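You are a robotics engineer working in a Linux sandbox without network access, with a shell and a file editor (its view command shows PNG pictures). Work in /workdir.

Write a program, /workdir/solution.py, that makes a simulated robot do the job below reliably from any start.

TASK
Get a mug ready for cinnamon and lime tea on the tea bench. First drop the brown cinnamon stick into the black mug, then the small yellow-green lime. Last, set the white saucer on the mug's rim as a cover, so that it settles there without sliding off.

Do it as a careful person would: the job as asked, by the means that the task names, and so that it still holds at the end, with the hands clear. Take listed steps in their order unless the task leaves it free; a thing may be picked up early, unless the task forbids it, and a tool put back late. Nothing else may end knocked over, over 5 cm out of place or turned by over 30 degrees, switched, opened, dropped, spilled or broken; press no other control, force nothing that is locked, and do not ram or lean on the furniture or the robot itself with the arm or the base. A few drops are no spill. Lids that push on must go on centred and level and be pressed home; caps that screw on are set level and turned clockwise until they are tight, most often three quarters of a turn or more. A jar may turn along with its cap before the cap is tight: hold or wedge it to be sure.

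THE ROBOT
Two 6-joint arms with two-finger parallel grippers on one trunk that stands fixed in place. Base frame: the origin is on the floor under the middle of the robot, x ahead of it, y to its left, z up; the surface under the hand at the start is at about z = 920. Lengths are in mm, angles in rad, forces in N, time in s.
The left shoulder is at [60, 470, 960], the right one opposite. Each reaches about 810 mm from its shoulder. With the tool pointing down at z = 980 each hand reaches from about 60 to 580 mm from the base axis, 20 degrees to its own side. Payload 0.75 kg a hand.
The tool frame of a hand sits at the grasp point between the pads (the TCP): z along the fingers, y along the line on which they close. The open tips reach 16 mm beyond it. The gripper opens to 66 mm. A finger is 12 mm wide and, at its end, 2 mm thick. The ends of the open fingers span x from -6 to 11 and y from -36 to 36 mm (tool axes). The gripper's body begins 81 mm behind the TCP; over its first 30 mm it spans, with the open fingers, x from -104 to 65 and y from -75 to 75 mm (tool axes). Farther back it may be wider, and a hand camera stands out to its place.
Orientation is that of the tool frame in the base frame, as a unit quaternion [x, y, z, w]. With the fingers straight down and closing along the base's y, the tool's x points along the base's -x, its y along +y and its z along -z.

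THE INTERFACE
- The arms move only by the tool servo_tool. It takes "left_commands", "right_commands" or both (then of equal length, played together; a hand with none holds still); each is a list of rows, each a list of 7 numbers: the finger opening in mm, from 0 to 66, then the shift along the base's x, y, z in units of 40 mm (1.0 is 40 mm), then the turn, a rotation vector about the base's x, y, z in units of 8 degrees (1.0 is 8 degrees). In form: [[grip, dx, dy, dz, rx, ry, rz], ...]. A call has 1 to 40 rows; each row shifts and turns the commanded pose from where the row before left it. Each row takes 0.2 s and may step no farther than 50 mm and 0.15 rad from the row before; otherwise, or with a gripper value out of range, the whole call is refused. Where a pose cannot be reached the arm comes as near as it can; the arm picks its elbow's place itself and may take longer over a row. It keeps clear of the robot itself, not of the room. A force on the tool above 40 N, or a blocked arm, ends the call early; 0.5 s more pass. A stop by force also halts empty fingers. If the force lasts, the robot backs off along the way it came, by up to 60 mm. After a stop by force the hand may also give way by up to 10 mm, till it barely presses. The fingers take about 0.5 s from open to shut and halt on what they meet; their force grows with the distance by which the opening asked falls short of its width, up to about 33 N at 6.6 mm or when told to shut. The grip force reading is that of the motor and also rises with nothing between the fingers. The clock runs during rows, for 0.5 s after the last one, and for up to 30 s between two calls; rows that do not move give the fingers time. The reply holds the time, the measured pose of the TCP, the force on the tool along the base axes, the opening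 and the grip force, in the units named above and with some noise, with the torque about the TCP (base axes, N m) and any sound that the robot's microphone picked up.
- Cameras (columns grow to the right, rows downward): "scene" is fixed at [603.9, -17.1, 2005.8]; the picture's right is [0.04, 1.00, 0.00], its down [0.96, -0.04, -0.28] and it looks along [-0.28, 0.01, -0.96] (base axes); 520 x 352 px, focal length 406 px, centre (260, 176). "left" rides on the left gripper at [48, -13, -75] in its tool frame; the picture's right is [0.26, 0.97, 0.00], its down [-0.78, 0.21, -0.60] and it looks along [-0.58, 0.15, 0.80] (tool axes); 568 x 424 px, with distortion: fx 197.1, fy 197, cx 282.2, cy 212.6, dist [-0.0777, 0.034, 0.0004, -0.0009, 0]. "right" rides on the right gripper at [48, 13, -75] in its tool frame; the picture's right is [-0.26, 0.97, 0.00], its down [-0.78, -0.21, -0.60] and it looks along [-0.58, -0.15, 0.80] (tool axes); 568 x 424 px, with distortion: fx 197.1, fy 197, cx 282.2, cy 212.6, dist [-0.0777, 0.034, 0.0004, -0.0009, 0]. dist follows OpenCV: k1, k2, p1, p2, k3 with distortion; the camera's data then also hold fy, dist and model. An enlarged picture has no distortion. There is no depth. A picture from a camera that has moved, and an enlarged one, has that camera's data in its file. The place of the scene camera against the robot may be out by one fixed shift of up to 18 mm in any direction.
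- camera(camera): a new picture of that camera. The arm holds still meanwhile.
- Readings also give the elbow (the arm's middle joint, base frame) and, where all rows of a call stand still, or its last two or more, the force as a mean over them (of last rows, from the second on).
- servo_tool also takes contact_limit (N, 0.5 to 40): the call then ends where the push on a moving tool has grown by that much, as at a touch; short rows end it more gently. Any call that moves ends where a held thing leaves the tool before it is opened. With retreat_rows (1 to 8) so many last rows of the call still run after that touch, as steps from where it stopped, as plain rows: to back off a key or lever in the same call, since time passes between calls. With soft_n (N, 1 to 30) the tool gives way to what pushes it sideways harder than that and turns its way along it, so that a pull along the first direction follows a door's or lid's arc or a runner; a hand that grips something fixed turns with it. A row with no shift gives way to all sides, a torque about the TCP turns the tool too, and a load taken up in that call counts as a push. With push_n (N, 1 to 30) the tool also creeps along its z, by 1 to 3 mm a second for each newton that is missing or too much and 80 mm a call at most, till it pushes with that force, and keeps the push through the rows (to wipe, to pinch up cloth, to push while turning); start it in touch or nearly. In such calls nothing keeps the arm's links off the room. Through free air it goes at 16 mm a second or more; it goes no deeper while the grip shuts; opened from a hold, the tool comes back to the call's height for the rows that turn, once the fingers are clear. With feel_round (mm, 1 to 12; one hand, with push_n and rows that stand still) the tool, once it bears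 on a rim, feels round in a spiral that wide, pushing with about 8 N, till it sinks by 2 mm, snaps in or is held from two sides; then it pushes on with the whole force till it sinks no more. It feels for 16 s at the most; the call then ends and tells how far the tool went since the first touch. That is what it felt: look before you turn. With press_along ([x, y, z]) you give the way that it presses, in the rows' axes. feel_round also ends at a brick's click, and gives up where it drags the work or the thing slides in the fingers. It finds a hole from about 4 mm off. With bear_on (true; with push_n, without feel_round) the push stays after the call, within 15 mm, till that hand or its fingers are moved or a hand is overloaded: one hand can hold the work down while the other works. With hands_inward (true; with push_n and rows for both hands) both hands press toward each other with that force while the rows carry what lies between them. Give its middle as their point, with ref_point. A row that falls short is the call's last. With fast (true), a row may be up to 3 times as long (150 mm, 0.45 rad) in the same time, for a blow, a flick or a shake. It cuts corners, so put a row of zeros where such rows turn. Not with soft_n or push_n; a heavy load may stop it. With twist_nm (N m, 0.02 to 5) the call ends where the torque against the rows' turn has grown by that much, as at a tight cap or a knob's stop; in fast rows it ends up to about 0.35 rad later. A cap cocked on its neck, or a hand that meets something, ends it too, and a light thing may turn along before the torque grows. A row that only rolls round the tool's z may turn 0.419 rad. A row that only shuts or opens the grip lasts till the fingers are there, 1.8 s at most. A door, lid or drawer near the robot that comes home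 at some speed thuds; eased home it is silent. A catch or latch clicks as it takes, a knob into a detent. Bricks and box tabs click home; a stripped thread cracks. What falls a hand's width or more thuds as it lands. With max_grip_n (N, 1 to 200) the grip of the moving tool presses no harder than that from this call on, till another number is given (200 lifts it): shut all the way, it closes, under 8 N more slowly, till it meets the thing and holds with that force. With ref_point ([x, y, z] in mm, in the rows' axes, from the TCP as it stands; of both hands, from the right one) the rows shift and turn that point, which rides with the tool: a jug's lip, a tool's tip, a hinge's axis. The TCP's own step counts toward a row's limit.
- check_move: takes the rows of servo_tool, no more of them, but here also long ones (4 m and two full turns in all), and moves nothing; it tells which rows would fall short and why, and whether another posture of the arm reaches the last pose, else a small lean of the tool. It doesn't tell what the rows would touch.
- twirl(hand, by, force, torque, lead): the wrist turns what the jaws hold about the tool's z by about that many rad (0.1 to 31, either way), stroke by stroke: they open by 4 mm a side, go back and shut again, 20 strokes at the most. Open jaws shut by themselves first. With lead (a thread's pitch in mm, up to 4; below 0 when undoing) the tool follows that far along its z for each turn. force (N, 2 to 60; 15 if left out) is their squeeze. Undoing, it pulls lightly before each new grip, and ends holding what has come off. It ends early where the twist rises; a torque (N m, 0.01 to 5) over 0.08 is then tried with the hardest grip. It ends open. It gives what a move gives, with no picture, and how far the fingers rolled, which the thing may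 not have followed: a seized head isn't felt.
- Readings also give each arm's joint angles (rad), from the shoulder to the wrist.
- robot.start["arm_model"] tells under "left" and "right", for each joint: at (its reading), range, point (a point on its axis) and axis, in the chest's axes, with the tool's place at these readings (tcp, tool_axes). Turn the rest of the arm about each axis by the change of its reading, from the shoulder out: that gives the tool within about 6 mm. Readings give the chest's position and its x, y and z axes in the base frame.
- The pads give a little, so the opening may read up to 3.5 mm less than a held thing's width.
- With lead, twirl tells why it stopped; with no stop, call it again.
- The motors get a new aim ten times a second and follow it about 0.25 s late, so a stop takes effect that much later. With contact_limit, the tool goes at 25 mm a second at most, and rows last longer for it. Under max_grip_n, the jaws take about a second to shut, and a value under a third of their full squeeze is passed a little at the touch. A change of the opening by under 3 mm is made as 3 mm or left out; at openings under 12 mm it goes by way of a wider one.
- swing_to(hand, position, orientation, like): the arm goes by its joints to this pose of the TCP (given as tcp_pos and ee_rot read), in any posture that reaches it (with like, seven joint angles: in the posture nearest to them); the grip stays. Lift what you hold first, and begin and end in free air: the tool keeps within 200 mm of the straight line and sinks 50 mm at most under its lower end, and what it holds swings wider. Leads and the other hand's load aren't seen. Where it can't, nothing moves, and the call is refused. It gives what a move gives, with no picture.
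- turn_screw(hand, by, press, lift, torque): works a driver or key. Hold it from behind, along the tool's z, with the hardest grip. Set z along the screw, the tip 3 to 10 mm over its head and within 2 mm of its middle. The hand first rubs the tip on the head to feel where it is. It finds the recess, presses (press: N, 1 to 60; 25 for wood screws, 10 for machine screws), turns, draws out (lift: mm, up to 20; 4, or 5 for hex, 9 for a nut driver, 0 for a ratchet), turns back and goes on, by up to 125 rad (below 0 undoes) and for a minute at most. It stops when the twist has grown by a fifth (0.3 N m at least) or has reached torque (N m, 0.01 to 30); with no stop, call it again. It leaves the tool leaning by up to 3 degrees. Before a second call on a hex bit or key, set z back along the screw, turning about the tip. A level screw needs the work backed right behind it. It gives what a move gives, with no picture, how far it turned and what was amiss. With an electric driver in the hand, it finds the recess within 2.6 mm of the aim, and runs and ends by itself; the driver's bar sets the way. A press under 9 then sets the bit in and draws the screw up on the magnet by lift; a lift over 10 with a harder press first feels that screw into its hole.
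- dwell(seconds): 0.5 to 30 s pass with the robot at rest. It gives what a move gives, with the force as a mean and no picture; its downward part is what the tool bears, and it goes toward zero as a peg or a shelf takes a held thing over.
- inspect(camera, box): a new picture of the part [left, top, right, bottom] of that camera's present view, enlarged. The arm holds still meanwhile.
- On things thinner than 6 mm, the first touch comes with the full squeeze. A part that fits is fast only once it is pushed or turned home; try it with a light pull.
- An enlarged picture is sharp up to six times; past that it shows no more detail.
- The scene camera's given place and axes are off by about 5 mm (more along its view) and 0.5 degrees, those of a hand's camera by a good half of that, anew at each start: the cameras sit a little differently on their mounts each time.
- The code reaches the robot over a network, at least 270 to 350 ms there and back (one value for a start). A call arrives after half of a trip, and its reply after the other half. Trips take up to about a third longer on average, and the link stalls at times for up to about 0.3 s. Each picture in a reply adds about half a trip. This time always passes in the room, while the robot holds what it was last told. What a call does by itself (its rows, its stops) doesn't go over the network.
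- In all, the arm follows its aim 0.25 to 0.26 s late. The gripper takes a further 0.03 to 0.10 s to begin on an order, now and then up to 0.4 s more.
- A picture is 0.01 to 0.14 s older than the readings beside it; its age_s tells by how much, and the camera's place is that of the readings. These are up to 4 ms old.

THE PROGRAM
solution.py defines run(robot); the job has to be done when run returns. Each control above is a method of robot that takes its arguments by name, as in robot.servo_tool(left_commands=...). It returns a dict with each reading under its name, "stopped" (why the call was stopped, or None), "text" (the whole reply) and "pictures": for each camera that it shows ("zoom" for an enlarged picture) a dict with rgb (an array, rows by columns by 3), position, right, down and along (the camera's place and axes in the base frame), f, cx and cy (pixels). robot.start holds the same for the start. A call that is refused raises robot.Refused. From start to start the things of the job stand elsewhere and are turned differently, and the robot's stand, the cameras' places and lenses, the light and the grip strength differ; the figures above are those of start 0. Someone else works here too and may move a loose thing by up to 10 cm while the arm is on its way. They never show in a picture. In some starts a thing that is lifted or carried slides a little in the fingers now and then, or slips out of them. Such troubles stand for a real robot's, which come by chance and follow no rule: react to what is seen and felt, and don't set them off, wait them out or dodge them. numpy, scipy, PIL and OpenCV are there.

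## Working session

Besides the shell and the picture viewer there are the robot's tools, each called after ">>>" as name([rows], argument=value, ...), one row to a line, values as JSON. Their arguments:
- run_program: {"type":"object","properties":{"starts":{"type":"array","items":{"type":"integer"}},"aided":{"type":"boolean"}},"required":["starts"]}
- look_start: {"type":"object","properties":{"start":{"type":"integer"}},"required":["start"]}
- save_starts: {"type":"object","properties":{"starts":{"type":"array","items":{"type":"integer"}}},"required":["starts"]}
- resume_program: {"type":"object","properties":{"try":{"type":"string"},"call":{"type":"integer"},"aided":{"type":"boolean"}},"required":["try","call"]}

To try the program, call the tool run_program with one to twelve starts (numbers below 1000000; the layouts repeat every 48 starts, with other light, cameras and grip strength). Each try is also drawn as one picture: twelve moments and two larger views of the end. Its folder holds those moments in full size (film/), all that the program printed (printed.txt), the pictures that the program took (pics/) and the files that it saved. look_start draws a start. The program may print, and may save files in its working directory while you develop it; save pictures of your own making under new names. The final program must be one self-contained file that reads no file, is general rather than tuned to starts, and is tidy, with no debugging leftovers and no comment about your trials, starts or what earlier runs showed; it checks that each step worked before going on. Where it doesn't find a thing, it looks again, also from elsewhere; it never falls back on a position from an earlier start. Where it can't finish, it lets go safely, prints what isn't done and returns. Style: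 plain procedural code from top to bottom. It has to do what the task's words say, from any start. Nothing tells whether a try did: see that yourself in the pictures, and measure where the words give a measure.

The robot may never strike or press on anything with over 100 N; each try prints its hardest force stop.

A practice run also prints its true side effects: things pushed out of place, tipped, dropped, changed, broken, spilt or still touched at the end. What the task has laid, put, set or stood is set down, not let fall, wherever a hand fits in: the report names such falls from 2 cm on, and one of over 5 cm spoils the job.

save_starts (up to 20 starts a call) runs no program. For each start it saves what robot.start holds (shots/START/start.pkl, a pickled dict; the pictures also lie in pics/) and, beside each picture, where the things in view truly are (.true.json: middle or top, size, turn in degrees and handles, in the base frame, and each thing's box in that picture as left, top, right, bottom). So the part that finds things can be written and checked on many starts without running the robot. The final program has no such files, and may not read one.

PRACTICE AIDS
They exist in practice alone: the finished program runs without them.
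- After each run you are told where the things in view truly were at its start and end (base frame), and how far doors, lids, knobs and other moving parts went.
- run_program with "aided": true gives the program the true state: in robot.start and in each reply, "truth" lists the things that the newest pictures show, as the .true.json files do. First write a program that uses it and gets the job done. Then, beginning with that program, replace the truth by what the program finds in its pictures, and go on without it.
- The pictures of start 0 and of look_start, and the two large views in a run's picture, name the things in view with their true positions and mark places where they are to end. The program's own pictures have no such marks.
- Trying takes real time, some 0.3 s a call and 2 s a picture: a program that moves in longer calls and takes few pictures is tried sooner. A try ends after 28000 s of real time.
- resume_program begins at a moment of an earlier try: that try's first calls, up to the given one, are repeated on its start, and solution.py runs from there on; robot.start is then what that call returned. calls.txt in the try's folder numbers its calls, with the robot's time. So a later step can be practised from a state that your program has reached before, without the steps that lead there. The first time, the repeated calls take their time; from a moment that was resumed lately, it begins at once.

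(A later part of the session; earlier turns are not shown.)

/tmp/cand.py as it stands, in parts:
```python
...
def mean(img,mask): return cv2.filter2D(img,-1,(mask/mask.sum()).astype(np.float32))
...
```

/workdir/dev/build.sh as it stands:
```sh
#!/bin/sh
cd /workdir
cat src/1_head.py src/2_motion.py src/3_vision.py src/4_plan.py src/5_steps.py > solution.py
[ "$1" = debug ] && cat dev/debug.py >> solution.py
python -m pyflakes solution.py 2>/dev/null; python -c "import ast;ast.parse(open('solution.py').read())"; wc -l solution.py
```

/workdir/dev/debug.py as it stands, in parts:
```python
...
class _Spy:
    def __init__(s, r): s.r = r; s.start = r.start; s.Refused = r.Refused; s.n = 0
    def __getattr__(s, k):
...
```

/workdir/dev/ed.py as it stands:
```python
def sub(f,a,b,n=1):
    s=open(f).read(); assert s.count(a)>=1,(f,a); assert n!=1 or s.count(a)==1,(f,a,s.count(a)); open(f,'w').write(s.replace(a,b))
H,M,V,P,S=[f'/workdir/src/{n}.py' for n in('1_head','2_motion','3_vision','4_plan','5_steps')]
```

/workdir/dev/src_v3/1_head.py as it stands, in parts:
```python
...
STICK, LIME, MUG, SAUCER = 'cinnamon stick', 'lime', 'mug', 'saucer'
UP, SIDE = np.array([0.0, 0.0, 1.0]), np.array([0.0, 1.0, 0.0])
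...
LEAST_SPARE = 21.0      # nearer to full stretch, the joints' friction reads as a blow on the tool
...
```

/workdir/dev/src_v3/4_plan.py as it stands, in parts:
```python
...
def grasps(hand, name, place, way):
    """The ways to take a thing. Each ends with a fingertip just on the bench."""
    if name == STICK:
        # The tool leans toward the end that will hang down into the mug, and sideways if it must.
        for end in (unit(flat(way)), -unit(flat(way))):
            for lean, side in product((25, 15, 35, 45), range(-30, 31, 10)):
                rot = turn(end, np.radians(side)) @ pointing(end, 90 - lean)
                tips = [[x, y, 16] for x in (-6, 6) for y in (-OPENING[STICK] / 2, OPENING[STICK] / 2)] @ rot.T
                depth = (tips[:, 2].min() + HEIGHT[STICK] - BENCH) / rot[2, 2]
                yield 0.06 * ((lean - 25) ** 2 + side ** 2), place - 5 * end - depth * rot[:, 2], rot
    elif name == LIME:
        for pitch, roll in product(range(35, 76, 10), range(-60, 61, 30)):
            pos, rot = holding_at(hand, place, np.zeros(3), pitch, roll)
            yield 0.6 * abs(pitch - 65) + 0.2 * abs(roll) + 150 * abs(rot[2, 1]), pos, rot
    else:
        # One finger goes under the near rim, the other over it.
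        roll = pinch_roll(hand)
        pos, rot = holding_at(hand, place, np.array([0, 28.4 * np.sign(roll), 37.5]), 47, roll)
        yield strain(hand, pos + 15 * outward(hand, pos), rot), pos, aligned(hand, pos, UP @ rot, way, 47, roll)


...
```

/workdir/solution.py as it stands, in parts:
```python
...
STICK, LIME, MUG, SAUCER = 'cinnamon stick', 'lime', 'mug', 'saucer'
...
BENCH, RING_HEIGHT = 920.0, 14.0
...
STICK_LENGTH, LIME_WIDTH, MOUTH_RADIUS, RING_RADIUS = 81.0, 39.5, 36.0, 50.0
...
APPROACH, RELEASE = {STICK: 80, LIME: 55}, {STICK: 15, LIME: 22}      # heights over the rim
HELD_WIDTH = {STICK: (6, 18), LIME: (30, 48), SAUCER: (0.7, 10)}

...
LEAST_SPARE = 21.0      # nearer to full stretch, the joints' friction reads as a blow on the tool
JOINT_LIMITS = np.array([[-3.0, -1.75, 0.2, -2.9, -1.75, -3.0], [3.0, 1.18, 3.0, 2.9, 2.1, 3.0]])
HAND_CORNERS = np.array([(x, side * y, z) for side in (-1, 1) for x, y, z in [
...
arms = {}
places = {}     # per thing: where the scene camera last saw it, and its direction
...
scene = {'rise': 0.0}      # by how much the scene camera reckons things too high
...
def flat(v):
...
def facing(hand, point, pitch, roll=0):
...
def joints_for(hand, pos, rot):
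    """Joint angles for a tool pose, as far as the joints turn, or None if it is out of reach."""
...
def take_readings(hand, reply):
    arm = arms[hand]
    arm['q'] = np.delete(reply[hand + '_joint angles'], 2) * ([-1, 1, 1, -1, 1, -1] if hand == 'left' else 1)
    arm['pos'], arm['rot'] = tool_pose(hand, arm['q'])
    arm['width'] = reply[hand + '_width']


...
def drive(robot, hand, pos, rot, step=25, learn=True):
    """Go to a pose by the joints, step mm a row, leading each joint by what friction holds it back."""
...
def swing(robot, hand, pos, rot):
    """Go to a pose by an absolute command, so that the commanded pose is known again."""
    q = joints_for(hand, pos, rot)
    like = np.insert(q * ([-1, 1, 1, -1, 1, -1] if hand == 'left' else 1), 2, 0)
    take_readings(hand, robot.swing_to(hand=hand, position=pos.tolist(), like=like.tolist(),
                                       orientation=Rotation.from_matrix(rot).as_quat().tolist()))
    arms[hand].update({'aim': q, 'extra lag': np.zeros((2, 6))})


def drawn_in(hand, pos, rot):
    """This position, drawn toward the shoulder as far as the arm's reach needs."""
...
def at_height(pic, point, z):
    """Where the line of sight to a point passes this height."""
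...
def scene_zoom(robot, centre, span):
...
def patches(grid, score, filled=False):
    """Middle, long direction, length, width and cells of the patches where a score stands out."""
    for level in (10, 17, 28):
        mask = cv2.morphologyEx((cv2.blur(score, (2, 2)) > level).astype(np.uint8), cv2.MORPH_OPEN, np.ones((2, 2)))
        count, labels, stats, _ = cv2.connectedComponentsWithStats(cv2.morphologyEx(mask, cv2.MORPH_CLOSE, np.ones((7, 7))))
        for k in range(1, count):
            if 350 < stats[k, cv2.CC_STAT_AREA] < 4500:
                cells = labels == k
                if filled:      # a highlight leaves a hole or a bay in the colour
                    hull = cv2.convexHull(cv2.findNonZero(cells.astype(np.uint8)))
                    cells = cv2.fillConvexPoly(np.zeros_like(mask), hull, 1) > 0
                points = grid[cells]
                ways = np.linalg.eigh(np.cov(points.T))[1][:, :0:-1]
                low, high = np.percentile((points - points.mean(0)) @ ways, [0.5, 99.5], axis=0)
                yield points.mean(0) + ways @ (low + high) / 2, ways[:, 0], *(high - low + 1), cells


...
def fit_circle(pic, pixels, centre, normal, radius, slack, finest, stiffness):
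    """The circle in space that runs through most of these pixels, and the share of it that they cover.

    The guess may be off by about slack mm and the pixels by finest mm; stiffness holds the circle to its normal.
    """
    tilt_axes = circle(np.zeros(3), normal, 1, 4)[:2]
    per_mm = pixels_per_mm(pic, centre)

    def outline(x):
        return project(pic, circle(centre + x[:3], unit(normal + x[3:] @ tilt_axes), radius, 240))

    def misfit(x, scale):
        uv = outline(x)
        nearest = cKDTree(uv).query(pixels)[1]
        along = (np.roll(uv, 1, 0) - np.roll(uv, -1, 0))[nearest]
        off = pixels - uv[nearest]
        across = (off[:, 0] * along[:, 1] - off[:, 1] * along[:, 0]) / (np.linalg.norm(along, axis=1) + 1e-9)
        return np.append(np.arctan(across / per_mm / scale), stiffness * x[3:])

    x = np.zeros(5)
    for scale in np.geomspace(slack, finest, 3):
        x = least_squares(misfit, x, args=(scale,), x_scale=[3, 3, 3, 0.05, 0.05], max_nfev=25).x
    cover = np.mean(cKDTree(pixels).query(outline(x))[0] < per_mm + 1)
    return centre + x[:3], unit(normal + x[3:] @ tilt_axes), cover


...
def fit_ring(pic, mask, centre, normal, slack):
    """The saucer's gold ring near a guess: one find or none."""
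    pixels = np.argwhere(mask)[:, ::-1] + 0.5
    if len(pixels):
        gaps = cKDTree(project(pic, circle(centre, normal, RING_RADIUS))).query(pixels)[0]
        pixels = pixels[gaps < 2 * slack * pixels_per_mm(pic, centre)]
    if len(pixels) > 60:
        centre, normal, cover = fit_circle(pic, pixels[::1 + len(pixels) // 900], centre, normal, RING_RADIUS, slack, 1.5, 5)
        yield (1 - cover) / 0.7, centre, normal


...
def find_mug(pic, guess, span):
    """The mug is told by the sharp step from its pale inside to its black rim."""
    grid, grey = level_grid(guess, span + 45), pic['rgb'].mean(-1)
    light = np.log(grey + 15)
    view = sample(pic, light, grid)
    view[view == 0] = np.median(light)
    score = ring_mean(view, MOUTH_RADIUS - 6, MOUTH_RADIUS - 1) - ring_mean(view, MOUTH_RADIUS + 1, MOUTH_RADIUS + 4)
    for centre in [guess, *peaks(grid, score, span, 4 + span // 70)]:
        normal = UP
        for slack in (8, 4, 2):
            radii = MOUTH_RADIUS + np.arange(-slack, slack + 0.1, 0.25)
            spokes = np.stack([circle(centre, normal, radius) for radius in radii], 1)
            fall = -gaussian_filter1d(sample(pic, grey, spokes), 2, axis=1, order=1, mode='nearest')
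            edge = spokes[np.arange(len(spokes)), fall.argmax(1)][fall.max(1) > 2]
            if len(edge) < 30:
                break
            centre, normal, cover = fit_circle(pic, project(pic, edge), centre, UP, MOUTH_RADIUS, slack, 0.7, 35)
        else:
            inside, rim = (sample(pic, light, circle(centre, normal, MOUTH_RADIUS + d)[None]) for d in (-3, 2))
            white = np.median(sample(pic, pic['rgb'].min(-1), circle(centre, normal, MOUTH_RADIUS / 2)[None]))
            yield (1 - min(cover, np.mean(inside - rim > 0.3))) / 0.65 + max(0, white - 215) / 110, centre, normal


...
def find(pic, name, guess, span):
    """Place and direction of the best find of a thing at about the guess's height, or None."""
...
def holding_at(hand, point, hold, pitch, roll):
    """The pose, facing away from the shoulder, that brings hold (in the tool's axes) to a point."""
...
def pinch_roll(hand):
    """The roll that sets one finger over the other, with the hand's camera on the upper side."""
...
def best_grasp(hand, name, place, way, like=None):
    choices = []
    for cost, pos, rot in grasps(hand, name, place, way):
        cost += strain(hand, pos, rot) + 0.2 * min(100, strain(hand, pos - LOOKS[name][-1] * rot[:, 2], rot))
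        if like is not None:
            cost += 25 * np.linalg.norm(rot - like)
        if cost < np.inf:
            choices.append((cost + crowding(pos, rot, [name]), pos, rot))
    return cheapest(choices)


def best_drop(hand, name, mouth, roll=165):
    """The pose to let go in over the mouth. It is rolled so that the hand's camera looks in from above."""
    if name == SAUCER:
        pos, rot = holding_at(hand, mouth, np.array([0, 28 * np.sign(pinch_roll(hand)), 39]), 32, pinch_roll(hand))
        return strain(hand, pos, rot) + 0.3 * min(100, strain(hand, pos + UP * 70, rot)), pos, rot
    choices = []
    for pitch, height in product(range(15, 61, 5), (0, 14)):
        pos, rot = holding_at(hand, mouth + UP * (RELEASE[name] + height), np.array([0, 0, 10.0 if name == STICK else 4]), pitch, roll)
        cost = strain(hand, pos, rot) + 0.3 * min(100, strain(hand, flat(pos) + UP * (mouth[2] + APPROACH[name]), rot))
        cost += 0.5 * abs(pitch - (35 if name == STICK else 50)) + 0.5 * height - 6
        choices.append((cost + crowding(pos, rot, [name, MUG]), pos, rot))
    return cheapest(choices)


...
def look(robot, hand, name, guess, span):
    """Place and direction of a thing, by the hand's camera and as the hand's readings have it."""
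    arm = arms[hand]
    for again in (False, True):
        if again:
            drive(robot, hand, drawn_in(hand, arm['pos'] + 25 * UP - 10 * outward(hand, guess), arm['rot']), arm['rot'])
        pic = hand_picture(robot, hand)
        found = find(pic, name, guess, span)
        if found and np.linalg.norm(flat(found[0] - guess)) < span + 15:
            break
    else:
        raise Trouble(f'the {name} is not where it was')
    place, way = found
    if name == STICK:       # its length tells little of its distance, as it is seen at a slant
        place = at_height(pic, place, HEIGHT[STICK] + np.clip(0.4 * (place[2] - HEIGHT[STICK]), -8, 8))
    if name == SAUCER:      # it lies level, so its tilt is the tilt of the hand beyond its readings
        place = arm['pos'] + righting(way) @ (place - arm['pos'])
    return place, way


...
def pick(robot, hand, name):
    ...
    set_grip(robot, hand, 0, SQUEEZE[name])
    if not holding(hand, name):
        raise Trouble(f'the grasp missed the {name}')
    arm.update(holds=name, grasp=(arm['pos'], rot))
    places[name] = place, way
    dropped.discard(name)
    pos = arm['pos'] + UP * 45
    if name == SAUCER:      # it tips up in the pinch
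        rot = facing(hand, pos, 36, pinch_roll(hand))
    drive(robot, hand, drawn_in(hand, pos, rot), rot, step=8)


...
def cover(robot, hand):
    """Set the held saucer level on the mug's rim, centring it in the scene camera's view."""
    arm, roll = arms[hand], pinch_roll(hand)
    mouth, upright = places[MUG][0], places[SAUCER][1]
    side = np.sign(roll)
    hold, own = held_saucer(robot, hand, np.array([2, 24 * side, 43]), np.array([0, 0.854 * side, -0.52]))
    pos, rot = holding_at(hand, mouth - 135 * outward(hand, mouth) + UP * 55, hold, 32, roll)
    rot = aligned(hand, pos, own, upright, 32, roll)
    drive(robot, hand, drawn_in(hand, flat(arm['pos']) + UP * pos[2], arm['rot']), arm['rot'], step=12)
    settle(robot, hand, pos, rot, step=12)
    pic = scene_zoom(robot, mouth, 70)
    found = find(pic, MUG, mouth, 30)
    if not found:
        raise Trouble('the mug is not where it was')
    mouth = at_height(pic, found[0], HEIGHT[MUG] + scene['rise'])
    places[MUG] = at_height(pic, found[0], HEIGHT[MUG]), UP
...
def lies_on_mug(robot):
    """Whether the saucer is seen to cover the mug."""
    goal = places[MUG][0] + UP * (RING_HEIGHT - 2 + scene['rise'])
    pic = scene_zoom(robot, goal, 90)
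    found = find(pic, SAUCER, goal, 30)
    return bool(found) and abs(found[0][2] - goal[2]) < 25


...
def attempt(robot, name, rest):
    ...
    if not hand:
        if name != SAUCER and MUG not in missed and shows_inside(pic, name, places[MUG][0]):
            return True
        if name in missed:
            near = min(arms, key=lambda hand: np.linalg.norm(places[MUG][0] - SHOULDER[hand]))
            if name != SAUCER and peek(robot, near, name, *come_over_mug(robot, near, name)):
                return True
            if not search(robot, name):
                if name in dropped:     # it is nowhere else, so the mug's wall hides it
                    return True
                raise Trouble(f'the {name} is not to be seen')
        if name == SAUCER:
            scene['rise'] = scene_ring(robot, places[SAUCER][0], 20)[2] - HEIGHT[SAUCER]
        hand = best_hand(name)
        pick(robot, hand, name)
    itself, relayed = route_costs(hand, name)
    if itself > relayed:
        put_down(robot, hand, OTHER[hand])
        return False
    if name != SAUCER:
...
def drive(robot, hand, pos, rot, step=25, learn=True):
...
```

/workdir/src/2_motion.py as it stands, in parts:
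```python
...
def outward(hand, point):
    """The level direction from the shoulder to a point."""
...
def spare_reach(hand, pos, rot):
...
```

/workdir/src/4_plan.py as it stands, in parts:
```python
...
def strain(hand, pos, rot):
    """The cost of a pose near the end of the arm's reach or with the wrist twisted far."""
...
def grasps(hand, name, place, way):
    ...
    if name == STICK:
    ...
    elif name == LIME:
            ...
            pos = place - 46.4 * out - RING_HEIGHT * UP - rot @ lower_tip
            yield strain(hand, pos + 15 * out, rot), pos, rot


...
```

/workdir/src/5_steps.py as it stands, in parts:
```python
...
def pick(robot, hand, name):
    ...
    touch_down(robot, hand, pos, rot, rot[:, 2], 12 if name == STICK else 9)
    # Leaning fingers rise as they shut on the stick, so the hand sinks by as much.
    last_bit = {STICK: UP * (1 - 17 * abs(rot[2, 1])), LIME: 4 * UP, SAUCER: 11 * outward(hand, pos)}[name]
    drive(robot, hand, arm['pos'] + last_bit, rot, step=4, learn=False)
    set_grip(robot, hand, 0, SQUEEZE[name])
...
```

>>> resume_program(try="015_start9", call=114, aided=true)

```text
start 9: the program ran to its end; ended at 212 s after 4 calls; force stops 0; side effects: none; picture: runs/019_start9/film.png
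truly, at the start (base frame, mm): cinnamon stick middle [368.0, -219.0, 926.0], turned -96.0 degrees; mug middle [621.0, -22.0, 969.0], turned 12.0 degrees; lime middle [440.0, 24.0, 939.0], turned 178.0 degrees; saucer middle [656.0, 106.0, 928.0], turned -176.0 degrees; tea glass middle [610.0, -380.0, 966.0], turned 150.0 degrees; gas knob middle [637.0, 610.0, 962.0], turned to 0.0 degrees (shut 0.0, open 160.0)
truly, at the end (base frame, mm): cinnamon stick middle [609.0, -16.0, 964.0], turned -69.0 degrees; mug middle [621.0, -23.0, 969.0], turned 12.0 degrees; lime middle [612.0, -36.0, 946.0], turned -106.0 degrees; saucer middle [709.0, 42.0, 928.0], turned -173.0 degrees; tea glass middle [610.0, -380.0, 966.0], turned 150.0 degrees; gas knob middle [637.0, 610.0, 962.0], turned to 0.0 degrees (shut 0.0, open 160.0)
truly, parts that move: gas knob turns from 0 (shut) to 160 (open) degrees: 0 at the start, 0 to 0 on the way, 0 at the end; tokens drawer slides from 0 (shut) to 336 (open) mm: 0 at the start, 0 to 0 on the way, 0 at the end; spoons drawer slides from 0 (shut) to 336 (open) mm: 0 at the start, 0 to 0 on the way, 0 at the end; tea plunger slides from 0 (shut) to 12 (open) mm: -0 at the start, -0 to -0 on the way, -0 at the end; coffee plate dial turns from 0 (shut) to 160 (open) degrees: 0 at the start, 0 to 0 on the way, 0 at the end
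CRASH tures']['zoom']
           ~~~~~~~~~~~~~^^^^^^^^^^^^^^^^^^^^^^^^^^^^^^^^^^^^^^^^^^^^^^^
  File "solution.py", line 957, in g
    if c == 'zoom' and p['f'] > 3.3 * s.start['pictures']['scene']['f']: _keep('zoom', p)
                                      ~~~~~~~~~~~~~~~~~~~^^^^^^^^^
KeyError: 'scene'

calls 4 real 4s
```

```bash
cd /workdir; python - <<'E'
exec(open('/workdir/dev/ed.py').read())
sub('/workdir/dev/debug.py',"s.start = r.start;","s.start = r.start if 'scene' in (r.start.get('pictures') or {}) else r.camera(camera='scene');")
E
sh dev/build.sh debug
```

```text
995 solution.py
```

>>> resume_program(try="015_start9", call=114, aided=true)

```text
start 9: the program ran to its end; ended at 491 s after 177 calls; force stops 3, the hardest at 40 N; side effects: none; picture: runs/020_start9/film.png
truly, at the start (base frame, mm): cinnamon stick middle [368.0, -219.0, 926.0], turned -96.0 degrees; mug middle [621.0, -22.0, 969.0], turned 12.0 degrees; lime middle [440.0, 24.0, 939.0], turned 178.0 degrees; saucer middle [656.0, 106.0, 928.0], turned -176.0 degrees; tea glass middle [610.0, -380.0, 966.0], turned 150.0 degrees; gas knob middle [637.0, 610.0, 962.0], turned to 0.0 degrees (shut 0.0, open 160.0)
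truly, at the end (base frame, mm): cinnamon stick middle [609.0, -16.0, 964.0], turned -69.0 degrees; mug middle [621.0, -23.0, 969.0], turned 12.0 degrees; lime middle [612.0, -36.0, 946.0], turned -106.0 degrees; saucer middle [713.0, 41.0, 928.0], turned -176.0 degrees; tea glass middle [610.0, -380.0, 966.0], turned 150.0 degrees
truly, parts that move: gas knob turns from 0 (shut) to 160 (open) degrees: 0 at the start, 0 to 0 on the way, 0 at the end; tea plunger slides from 0 (shut) to 12 (open) mm: -0 at the start, -0 to -0 on the way, -0 at the end; tokens drawer slides from 0 (shut) to 336 (open) mm: 0 at the start, 0 to 0 on the way, 0 at the end; spoons drawer slides from 0 (shut) to 336 (open) mm: 0 at the start, 0 to 0 on the way, 0 at the end; coffee plate dial turns from 0 (shut) to 160 (open) degrees: 0 at the start, 0 to 0 on the way, 0 at the end; coffee plunger slides from 0 (shut) to 12 (open) mm: -0 at the start, -0 to -0 on the way, -0 at the end; sugar plunger slides from 0 (shut) to 12 (open) mm: -0 at the start, -0 to -0 on the way, -0 at the end
a pose is out of the left hand's reach
the left hand was stopped: stopped in row 5 (left hand): the force on the tool passed its limit at 40 N (the readings are from after the stop); the commanded pose is now the measured one
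the left hand was stopped: stopped in row 4 (left hand): the force on the tool passed its limit at 40 N (the readings are from after the stop); the commanded pose is now the measured one
the left hand was stopped: stopped in row 5 (left hand): the force on the tool passed its limit at 40 N (the readings are from after the stop); the commanded pose is now the measured one
the left hand cannot reach the saucer
the left hand cannot reach the saucer
the left hand cannot reach the saucer
the left hand cannot reach the saucer
Not done: bringing these to the mug: saucer
calls 176 real 447s
```

```bash
cd /workdir; sed -n '/^inside.*lime True/,$p' runs/020_start9/verbose.txt | cut -c1-165 | head -75
```

```text
inside 24 lime True
 find 33 saucer 30 None
 find 34 mug 130 [ 0.8 15.8  1.4] way [  0.1  -0.1 100. ]
 find 34 saucer 500 [ 0.3 15.5  7. ] way [  0.9   0.4 100. ]
 find 43 saucer 20 [ 0.3 15.6  6.2] way [ -0.5  -0.7 100. ]
grip 44 left 26 -> 26.0
     drive 45 l err [  0   6 -14  -7   4  12] lag [ 4  8  4 -7 16 12] off [ 0.9 -1.7  1.6] at [ 607  123 1117] ~46 F18
     drive 46 l err [-5  3  1 -2 -7  5] lag [-1  8 -7 -2  8  5] off [-1.2 -3.3 -0.9] at [605 121 995] ~94 F9
     drive 47 l err [  2   5   3 -12   9  12] lag [ -2  54  -5 -12   6  12] off [-1.1  1.1 -5.6] at [606 125 990] ~94 F11
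     drive 48 l err [  2   3   3 -12   2  12] lag [  0  55  -2 -12  13  12] off [-0.4  0.7 -3.2] at [606 125 993] ~94 F18
   settle 48 [-0.4  0.7 -3.2] pitch 37
 find 49 saucer 60 [ 5.   8.9 -9.2] way [ 5.3  3.8 99.8]
  look saucer shift [ 7.9 -5.6 -6.1] vs true [ 8.6 11.4 -6.1]
     drive 50 l err [ 1  3  2 -6 -7  7] lag [ 1 10 12 -6 -5  7] off [ 0.3 -0.4 -2. ] at [650  97 958] ~51 F29
   settle 50 [ 0.3 -0.4 -2. ] pitch 39
 find 51 saucer 30 [ 6.7  8.6 -8.5] way [ 6.1  4.7 99.7]
  look saucer shift [ 0.1 -1.3 -0.4] vs true [ 8.7 10.1 -6.6]
     drive 52 l err [-1  7 -8  7  8 -6] lag [-1 16  3  7  6 -6] off [ 0.  -0.4 -2.5] at [660  90 948] ~40 F24
     drive 53 l err [-1  7 -8  6  5 -8] lag [ -2  64 -15   6  17  -8] off [ 0.3 -0.7 -2. ] at [660  90 949] ~40 F19
   settle 53 [ 0.3 -0.7 -2. ] pitch 39
 find 54 saucer 30 [ 6.7  8.6 -8.2] way [ 6.3  4.7 99.7]
  look saucer shift [-0.6 -0.5  0. ] vs true [ 8.1  9.6 -6.5]
     drive 55 l err [ 0 -6  8  2  0 -7] lag [-3  7 14  2  3 -7] off [-1.   0.5  1.1] at [669  84 942] ~30 F34
   settle 55 [-1.   0.5  1.1] pitch 39
     drive 56 l err [ 0  3 -4  1  2 -7] lag [-3 13  7  1  5 -7] off [ 0.1 -0.4 -0.8] at [672  81 938] ~28 F35
     drive 57 l err [ 0  1 -5  1  5 -5] lag [-4 11  6  1  8 -5] off [ 0.  -0.3  0.5] at [674  80 937] ~26 F36
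     drive 58 l err [  1   3 -13   0   2  -4] lag [-3 13 -2  0 10 -4] off [ 1.7 -0.5  3.3] at [678  79 938] ~24 F36
     drive 59 l err [ 1 -4 -3  0 -1 -4] lag [-2  6  8  0  2 -4] off [0.8 0.1 4.1] at [679  78 937] ~22 F36
     drive 60 l err [ 1 -5 -7  0 -1 -2] lag [-2  4  4  0  2 -2] off [ 1.4 -0.3  7.3] at [681  77 939] ~20 F35
touch 60 True past 2.5 z 938.7
grip 62 left 26 -> 25.8
STOP 63 servo_tool stopped in row 5 (left hand): the force on the tool passed its limit at 40 N (the readings are from after the stop); the commanded pose is now the
grip 65 left 26 -> 26.2
STOP 66 servo_tool stopped in row 4 (left hand): the force on the tool passed its limit at 40 N (the readings are from after the stop); the commanded pose is now the
grip 68 left 26 -> 26.2
STOP 69 servo_tool stopped in row 5 (left hand): the force on the tool passed its limit at 40 N (the readings are from after the stop); the commanded pose is now the
grip 71 left 26 -> 26.0
     drive 72 l err [  0 -10  -3   1 -13   0] lag [  0  50 -15   1   1   0] off [ 1.4 -0.5 11. ] at [ 648   99 1017] ~53 F33
     drive 73 l err [  2   6 -35  -4   5  -2] lag [  2  60 -24  -4   8  -2] off [ 2.1 -0.4 11.1] at [ 645  102 1126] ~21 F10
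grip 76 right 66 -> 65.6
 find 78 saucer 30 None
 find 79 mug 130 [ 0.8 15.8  1.4] way [  0.1  -0.2 100. ]
 find 79 saucer 500 [ 0.5 14.9  6.7] way [  0.2   0.  100. ]
 find 88 saucer 20 [ 0.5 15.   5.8] way [  1.3  -0.9 100. ]
grip 89 left 26 -> 26.0
     drive 90 l err [  1   8 -10  -5  -2  11] lag [ 5 10  8 -5 10 11] off [ 1.9 -1.3 -0.1] at [ 613  121 1115] ~43 F23
     drive 91 l err [-4 -2  8  7 -3 -5] lag [ 1  5  0  7  7 -5] off [-2.1 -1.2 -1.7] at [609 121 994] ~90 F9
     drive 92 l err [-1  3  4  5 -3 -3] lag [-5  8 16  5  4 -3] off [-0.3 -0.1 -3.2] at [610 122 993] ~90 F19
     drive 93 l err [ 3  3 -3 -7  2  9] lag [-2 53 11 -7  6  9] off [ 1.2  0.9 -0.8] at [612 123 995] ~90 F9
   settle 93 [ 1.2  0.9 -0.8] pitch 37
 find 94 saucer 60 [ 4.9  7.9 -9.3] way [ 6.   4.1 99.7]
  look saucer shift [ 8.2 -5.6 -5.8] vs true [ 9.1 10.7 -5.8]
grip 96 left 26 -> 26.0
     drive 97 l err [ 0  4 -6 -1  8 -1] lag [-1 53 -9 -1  7 -1] off [ 0.1 -0.5 -1. ] at [ 582  142 1025] ~115 F23
     drive 98 l err [ 2 -3  6 -3 -2  1] lag [ 1 48 18 -3 -5  1] off [-0.4  1.3 -0.5] at [ 582  143 1115] ~73 F11
grip 101 right 66 -> 65.6
 find 103 saucer 30 None
 find 104 mug 130 [ 0.8 15.8  1.5] way [  0.1  -0.1 100. ]
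 find 104 saucer 500 [ 0.5 14.9  6.7] way [  0.7  -0.3 100. ]
 find 113 saucer 20 [ 0.5 14.9  6. ] way [  0.8  -1.1 100. ]
grip 114 left 26 -> 26.0
     drive 115 l err [ 1  5 -4 -3 -7  9] lag [ 5  7 14 -3  5  9] off [ 1.7 -0.8 -0.1] at [ 612  122 1115] ~43 F17
     drive 116 l err [-2 -1  9 -7 -5 11] lag [ 3  4  1 -7  2 11] off [-1.9 -1.  -2.5] at [609 121 993] ~90 F9
     drive 117 l err [  3   5   1 -10   2  11] lag [ -1   9  16 -10  -1  11] off [ 0.5  1.1 -3.9] at [611 124 992] ~90 F19
     drive 118 l err [ -1   3  -6 -14   6  16] lag [  4  53  10 -14   4  16] off [-0.4 -1.8 -0.1] at [610 121 996] ~90 F8
   settle 118 [-0.4 -1.8 -0.1] pitch 37
 find 119 saucer 60 [ 4.9  7.9 -9.6] way [ 5.8  3.7 99.8]
  look saucer shift [ 8.  -5.8 -5.9] vs true [ 8.9 10.5 -5.9]
grip 121 left 26 -> 26.0
     drive 122 l err [ -2   1  -6   8  -4 -13] lag [  0  51  -9   8   0 -13] off [ 1.  -1.7  2.7] at [ 581  138 1029] ~114 F23
     drive 123 l err [-2 -5  8  6 -8 -7] lag [ -2  45  24   6 -10  -7] off [-0.9  0.   0.9] at [ 580  138 1116] ~74 F10
grip 126 right 66 -> 65.6
 find 128 saucer 30 None
 find 129 mug 130 [ 0.8 15.8  1.4] way [  0.2  -0.1 100. ]
 find 129 saucer 500 [ 0.5 14.9  6.1] way [  0.9  -0.7 100. ]
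```

```bash
cd /workdir; python - <<'E'
exec(open('/workdir/dev/ed.py').read())
sub(P,"yield strain(hand, pos + 15 * out, rot), pos, rot","yield min(150, strain(hand, pos + 15 * out, rot)), pos, rot")
sub(S,'''    # Leaning fingers rise as they shut on the stick, so the hand sinks by as much.
    last_bit = {STICK: UP * (1 - 17 * abs(rot[2, 1])), LIME: 4 * UP, SAUCER: 11 * outward(hand, pos)}[name]
''','''    if name == SAUCER:      # the lower finger slides farther under the rim
        last_bit = outward(hand, pos) * np.clip(spare_reach(hand, arm['pos'], rot) - LEAST_SPARE, 0, 11)
    else:       # leaning fingers rise as they shut on the stick, so the hand sinks by as much
        last_bit = UP * (1 - 17 * abs(rot[2, 1]) if name == STICK else 4)
''')
E
sh dev/build.sh debug
```

```text
997 solution.py
```

>>> resume_program(try="015_start9", call=114, aided=true)

```text
start 9: the program ran to its end; ended at 365 s after 104 calls; force stops 1, the hardest at 40 N; side effects: none; picture: runs/021_start9/film.png
truly, at the start (base frame, mm): cinnamon stick middle [368.0, -219.0, 926.0], turned -96.0 degrees; mug middle [621.0, -22.0, 969.0], turned 12.0 degrees; lime middle [440.0, 24.0, 939.0], turned 178.0 degrees; saucer middle [656.0, 106.0, 928.0], turned -176.0 degrees; tea glass middle [610.0, -380.0, 966.0], turned 150.0 degrees; gas knob middle [637.0, 610.0, 962.0], turned to 0.0 degrees (shut 0.0, open 160.0)
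truly, at the end (base frame, mm): cinnamon stick middle [610.0, -14.0, 965.0], turned -64.0 degrees; mug middle [621.0, -23.0, 969.0], turned 12.0 degrees; saucer middle [603.0, -27.0, 1024.0], turned 177.0 degrees; tea glass middle [610.0, -380.0, 966.0], turned 150.0 degrees
truly, parts that move: gas knob turns from 0 (shut) to 160 (open) degrees: 0 at the start, 0 to 0 on the way, 0 at the end; tea plunger slides from 0 (shut) to 12 (open) mm: -0 at the start, -0 to -0 on the way, -0 at the end; tokens drawer slides from 0 (shut) to 336 (open) mm: 0 at the start, 0 to 0 on the way, 0 at the end; spoons drawer slides from 0 (shut) to 336 (open) mm: 0 at the start, 0 to 0 on the way, 0 at the end; coffee plate dial turns from 0 (shut) to 160 (open) degrees: 0 at the start, 0 to 0 on the way, 0 at the end; coffee plunger slides from 0 (shut) to 12 (open) mm: -0 at the start, -0 to -0 on the way, -0 at the end; sugar plunger slides from 0 (shut) to 12 (open) mm: -0 at the start, -0 to -0 on the way, -0 at the end
the left hand was stopped: stopped in row 5 (left hand): the force on the tool passed its limit at 40 N (the readings are from after the stop); the commanded pose is now the measured one
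Done: the cinnamon stick and the lime are in the mug, and the saucer covers it.
calls 103 real 226s
```

```bash
cd /workdir; sed -n '/^touch/,$p' runs/021_start9/verbose.txt | cut -c1-165 | head -55
```

```text
touch 61 True past 1.9 z 938.4
     drive 62 l err [  1  -2   6  -4 -11   5] lag [  1   7  20  -4 -11   5] off [ 0.6 -0.2  0.7] at [681  77 939] ~18 F28
grip 63 left 0 -> 2.0
STOP 64 servo_tool stopped in row 5 (left hand): the force on the tool passed its limit at 40 N (the readings are from after the stop); the commanded pose is now the
     drive 66 l err [ -1  11 -38   7  13 -10] lag [ -1  64 -44   7  13 -10] off [ 1.9 -0.8  7.8] at [ 628  111 1123] ~22 F26
grip 69 right 66 -> 65.6
 find 71 mug 130 [ 0.8 15.8  1.5] way [  0.2  -0.1 100. ]
held 80 [  6.6 -21.9  42.8] [  6.2 -86.2 -50.4] 
     drive 81 l err [ 0  2 11 -1 -8  0] lag [ 1  4  3 -1  4  0] off [-0.5  0.2 -4.8] at [ 535  169 1072] ~127 F8
     drive 82 l err [ 0  3 -4 -7  6  6] lag [ 4 46 -6 -7 14  6] off [ 0.1 -0.4 -0.6] at [ 471  115 1076] ~173 F21
   settle 82 [ 0.1 -0.4 -0.6] pitch 31
 find 83 mug 30 [ 0.7 16.   0.2] way [ -0.2  -0.3 100. ]
 find 84 saucer 45 [ 1.6 14.   4.9] way [ -0.   -0.2 100. ]
held 85 [  7.5 -22.3  44.3] [  6.  -86.2 -50.3] 
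     drive 86 l err [-4  6 -1  3  4 -7] lag [ 0  9 17  3  1 -7] off [-1.4 -2.  -4.4] at [ 575   15 1056] ~51 F29
     drive 87 l err [ 3  6 -6 -4  4  2] lag [-1 59 11 -4  6  2] off [ 1.8  0.7 -2. ] at [ 578   18 1058] ~51 F13
     drive 88 l err [ 1  1  4 -4 -1  4] lag [ 3 58  0 -4  5  4] off [ 0.   0.4 -2.4] at [ 576   18 1058] ~51 F33
   settle 88 [ 0.   0.4 -2.4] pitch 31
 find 89 saucer 20 [ 1.7 14.9  4.6] way [ -1.   -0.1 100. ]
held 90 [  6.8 -22.   44.8] [  6.1 -86.3 -50.2] 
     drive 91 l err [  1   8 -10 -19   7  21] lag [  3  15 -12 -19  18  21] off [ 0.3 -1.6 -1.5] at [ 576   14 1040] ~58 F9
     drive 92 l err [ -1   3  -3 -10   5  10] lag [  2  60 -11 -10  20  10] off [-0.9 -1.3 -1. ] at [ 575   15 1040] ~58 F32
     drive 93 l err [-1  1  6 -3 -9  7] lag [ 1 60 -4 -3 10  7] off [-0.5 -0.9 -1.5] at [ 575   15 1040] ~58 F33
   settle 93 [-0.5 -0.9 -1.5] pitch 31
 find 94 saucer 20 [ 2.  14.7  5.2] way [ -1.6   0.1 100. ]
held 95 [  7.3 -22.6  44.5] [  6.  -86.2 -50.3] 
     drive 96 l err [ 2  0  3 -3 -6  5] lag [ 0 12 -4 -3 12  5] off [ 0.8  0.7 -0.5] at [ 577   17 1030] ~61 F8
   settle 96 [ 0.8  0.7 -0.5] pitch 31
 find 97 saucer 20 [ 1.9 14.5  4.6] way [ -0.9  -0.3 100. ]
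grip 98 left 26 -> 26.2
     drive 99 l err [ 0 -5 -4  5 -3 -5] lag [-1 53 -9  5 12 -5] off [ 0.5 -0.4  5.6] at [ 548   42 1040] ~98 F25
     drive 100 l err [ 0 -4  1 -4  0  6] lag [-1 49 -6 -4 13  6] off [-0.6  0.   1.9] at [ 518   68 1065] ~125 F24
     drive 101 l err [ 0 -3 -3 -1  2 -1] lag [-1 47 15 -1  1 -1] off [-0.3  0.2  2.8] at [ 518   68 1118] ~101 F11
 find 103 saucer 30 [ 1.7 15.4  4. ] way [  0.9  -0.8 100. ]
```

```bash
cd /workdir; python - <<'E'
exec(open('/workdir/dev/ed.py').read())
sub(S,'''    """Whether the saucer is seen to cover the mug."""
    goal = places[MUG][0] + UP * (RING_HEIGHT - 2 + scene['rise'])
    pic = scene_zoom(robot, goal, 90)
    found = find(pic, SAUCER, goal, 30)
    return bool(found) and abs(found[0][2] - goal[2]) < 25
''','''    """Whether the saucer is seen at the height of the rim, covering the whole mouth."""
    goal = places[MUG][0] + UP * (RING_HEIGHT - 2)
    pic = scene_zoom(robot, goal, 90)
    found = find(pic, SAUCER, goal + UP * scene['rise'], 30)
    return (bool(found) and abs(found[0][2] - scene['rise'] - goal[2]) < 25
            and np.linalg.norm(at_height(pic, found[0], goal[2]) - goal) < 18)
''')
sub(S,'''                if name in dropped:     # it is nowhere else, so the mug's wall hides it
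                    return True
''','''                if name in dropped:
                    print(f'the {name} was let go in the mug and is nowhere else, so the wall hides it')
                    return True
''')
sub(M,'''    q = joints_for(hand, pos, rot)
    like = np.insert(q * ([-1, 1, 1, -1, 1, -1] if hand == 'left' else 1), 2, 0)
    take_readings(hand, robot.swing_to(hand=hand, position=pos.tolist(), like=like.tolist(),
                                       orientation=Rotation.from_matrix(rot).as_quat().tolist()))
    arms[hand].update({'aim': q, 'extra lag': np.zeros((2, 6))})
''','''    q = joints_for(hand, pos, rot)
    reply = robot.swing_to(hand=hand, position=pos.tolist(), orientation=Rotation.from_matrix(rot).as_quat().tolist(),
                           like=np.insert(q * JOINT_SIGNS[hand], 2, 0).tolist())
    take_readings(hand, reply)
    arms[hand].update({'aim': arms[hand]['q'] if reply['stopped'] else q, 'extra lag': np.zeros((2, 6))})
''')
sub(M,"* ([-1, 1, 1, -1, 1, -1] if hand == 'left' else 1)","* JOINT_SIGNS[hand]")
sub(H,"JOINT_LIMITS =","JOINT_SIGNS = {'left': np.array([-1, 1, 1, -1, 1, -1]), 'right': np.ones(6)}\nJOINT_LIMITS =")
sub(P,'''    choices = []
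    for pitch, height in product(range(15, 61, 5), (0, 14)):
        pos, rot = holding_at(hand, mouth + UP * (RELEASE[name] + height), np.array([0, 0, 10.0 if name == STICK else 4]), pitch, roll)
        cost = strain(hand, pos, rot) + 0.3 * min(100, strain(hand, flat(pos) + UP * (mouth[2] + APPROACH[name]), rot))
''','''    choices, hold = [], np.array([0, 0, 10 if name == STICK else 4])
    for pitch, height in product(range(15, 61, 5), (0, 14)):
        pos, rot = holding_at(hand, mouth + UP * (RELEASE[name] + height), hold, pitch, roll)
        above = flat(pos) + UP * (mouth[2] + APPROACH[name])
        cost = strain(hand, pos, rot) + 0.3 * min(100, strain(hand, above, rot))
''')
sub(P,'''        pos, rot = holding_at(hand, mouth, np.array([0, 28 * np.sign(pinch_roll(hand)), 39]), 32, pinch_roll(hand))
''','''        roll = pinch_roll(hand)
        pos, rot = holding_at(hand, mouth, np.array([0, 28 * np.sign(roll), 39]), COVER_PITCH, roll)
''')
sub(H,"HELD_WIDTH =","COVER_PITCH = 32        # the hand's pitch at which the pinched saucer lies level\nHELD_WIDTH =")
sub(S,"hold, 32, roll)","hold, COVER_PITCH, roll)")
sub(S,"upright, 32, roll)","upright, COVER_PITCH, roll)",2)
sub(S,"facing(hand, pos, 36, pinch_roll(hand))","facing(hand, pos, COVER_PITCH + 4, pinch_roll(hand))")
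sub(S,'''            drive(robot, hand, drawn_in(hand, arm['pos'] + 25 * UP - 10 * outward(hand, guess), arm['rot']), arm['rot'])
''','''            elsewhere = arm['pos'] + 25 * UP - 10 * outward(hand, guess)
            drive(robot, hand, drawn_in(hand, elsewhere, arm['rot']), arm['rot'])
''')
E
sh dev/build.sh; awk 'length>120{print FILENAME": "FNR": "length}' solution.py; grep -n "truth\|open(\|pickle\|debug\|start" solution.py; cp solution.py dev/v4_plain.py; cp -r src dev/src_v4; sed -n 1,62p solution.py
```

```text
939 solution.py
solution.py: 339: 124
solution.py: 433: 125
302:    return enlarge(robot, 'scene', robot.start['pictures']['scene'], centre, span)
"""Drop the cinnamon stick and then the lime into the mug, and cover the mug with the saucer.

The scene camera finds the things and checks each step. The hand cameras aim the grasps and
drops, since a hand truly lies a little off its readings. Lengths are in mm.
"""
from itertools import product

import cv2
import numpy as np
from scipy.ndimage import gaussian_filter1d, maximum_filter
from scipy.optimize import least_squares
from scipy.spatial import cKDTree
from scipy.spatial.transform import Rotation

STICK, LIME, MUG, SAUCER = 'cinnamon stick', 'lime', 'mug', 'saucer'
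UP, SIDE = np.array([0.0, 0.0, 1.0]), np.array([0.0, 1.0, 0.0])

# The things. Each is located by one feature: the middle of the stick and of the lime,
# the inner edge of the mug's rim, and the saucer's gold ring.
BENCH, RING_HEIGHT = 920.0, 14.0
HEIGHT = {STICK: BENCH + 6, LIME: BENCH + 19, MUG: BENCH + 98, SAUCER: BENCH + RING_HEIGHT}
STICK_LENGTH, LIME_WIDTH, MOUTH_RADIUS, RING_RADIUS = 81.0, 39.5, 36.0, 50.0
DEPTH_DOUBT = {STICK: 0.1, LIME: 0.1, MUG: 0.03, SAUCER: 0.02}       # share of the distance
OUTLINE = {STICK: (42, BENCH + 12), LIME: (22, BENCH + 42),          # radius, top
           MUG: (55, BENCH + 98), SAUCER: (56, BENCH + 16)}
OPENING = {STICK: 46, LIME: 66, SAUCER: 26}
SQUEEZE = {STICK: 18, LIME: 15, SAUCER: 200}
LOOKS = {STICK: (85, 35), LIME: (100, 60), SAUCER: (90, 40, 25)}      # how far short of the grasp
APPROACH, RELEASE = {STICK: 80, LIME: 55}, {STICK: 15, LIME: 22}      # heights over the rim
COVER_PITCH = 32        # the hand's pitch at which the pinched saucer lies level
HELD_WIDTH = {STICK: (6, 18), LIME: (30, 48), SAUCER: (0.7, 10)}

# The robot.
OTHER = {'left': 'right', 'right': 'left'}
SHOULDER = {'left': np.array([60.0, 470.0, 960.0]), 'right': np.array([60.0, -470.0, 960.0])}
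UPPER_ARM, FOREARM, HAND = np.array([60.0, 0.0, 300.0]), 300.0, 200.0
LEAST_SPARE = 21.0      # nearer to full stretch, the joints' friction reads as a blow on the tool
JOINT_SIGNS = {'left': np.array([-1, 1, 1, -1, 1, -1]), 'right': np.ones(6)}
JOINT_LIMITS = np.array([[-3.0, -1.75, 0.2, -2.9, -1.75, -3.0], [3.0, 1.18, 3.0, 2.9, 2.1, 3.0]])
HAND_CORNERS = np.array([(x, side * y, z) for side in (-1, 1) for x, y, z in [
    (0, 36, 10), (-18, 45, -35), (18, 45, -35), (-25, 75, -81), (25, 75, -81),
    (-104, 25, -81), (-104, 25, -130), (65, 25, -75)]], float)
TRAVEL_HEIGHT = BENCH + 195
TRIES = 8       # for each thing

# Per hand: its readings, its commanded joint angles, what it holds, and how much farther off
# it finds the mug than the scene camera has it.
arms = {}
places = {}     # per thing: where the scene camera last saw it, and its direction
dropped = set()     # what has been let go in the mug's mouth
scene = {'rise': 0.0}      # by how much the scene camera reckons things too high


class Trouble(Exception):
    """A step went wrong and has to be begun anew."""


# ---------------------------------------------------------------- geometry

def unit(v):
    return v / np.linalg.norm(v)
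```

```bash
cd /workdir; python - <<'E'
exec(open('/workdir/dev/ed.py').read())
sub(H,"LIME: (30, 48)","LIME: (27, 48)")
sub(V,'''        count, labels, stats, _ = cv2.connectedComponentsWithStats(cv2.morphologyEx(mask, cv2.MORPH_CLOSE, np.ones((7, 7))))
''','''        mask = cv2.morphologyEx(mask, cv2.MORPH_CLOSE, np.ones((7, 7)))
        count, labels, stats, _ = cv2.connectedComponentsWithStats(mask)
''')
sub(V,'''        centre, normal, cover = fit_circle(pic, pixels[::1 + len(pixels) // 900], centre, normal, RING_RADIUS, slack, 1.5, 5)
        yield (1 - cover) / 0.7, centre, normal
''','''        pixels = pixels[::1 + len(pixels) // 900]
        centre, normal, share = fit_circle(pic, pixels, centre, normal, RING_RADIUS, slack, 1.5, 5)
        yield (1 - share) / 0.7, centre, normal
''')
sub(V,"    cover = np.mean(cKDTree","    share = np.mean(cKDTree")
sub(V,"@ tilt_axes), cover","@ tilt_axes), share")
sub(V,"centre, normal, cover = fit_circle(pic, project","centre, normal, share = fit_circle(pic, project")
sub(V,"min(cover, np.mean","min(share, np.mean")
E
sh dev/build.sh; awk 'length>120{print FILENAME": "FNR": "length}' solution.py; grep -n "cover" solution.py | cut -c1-110; cp solution.py dev/v4_plain.py; rm -r dev/src_v4; cp -r src dev/src_v4
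```

```text
941 solution.py
1:"""Drop the cinnamon stick and then the lime into the mug, and cover the mug with the saucer.
394:    """The circle in space that runs through most of these pixels, and the share of it that they cover.
821:def cover(robot, hand):
857:    """Whether the saucer is seen at the height of the rim, covering the whole mouth."""
865:def recover(robot, name):
908:    cover(robot, hand)
918:                recover(robot, name)
941:    print('Done: the cinnamon stick and the lime are in the mug, and the saucer covers it.')
```

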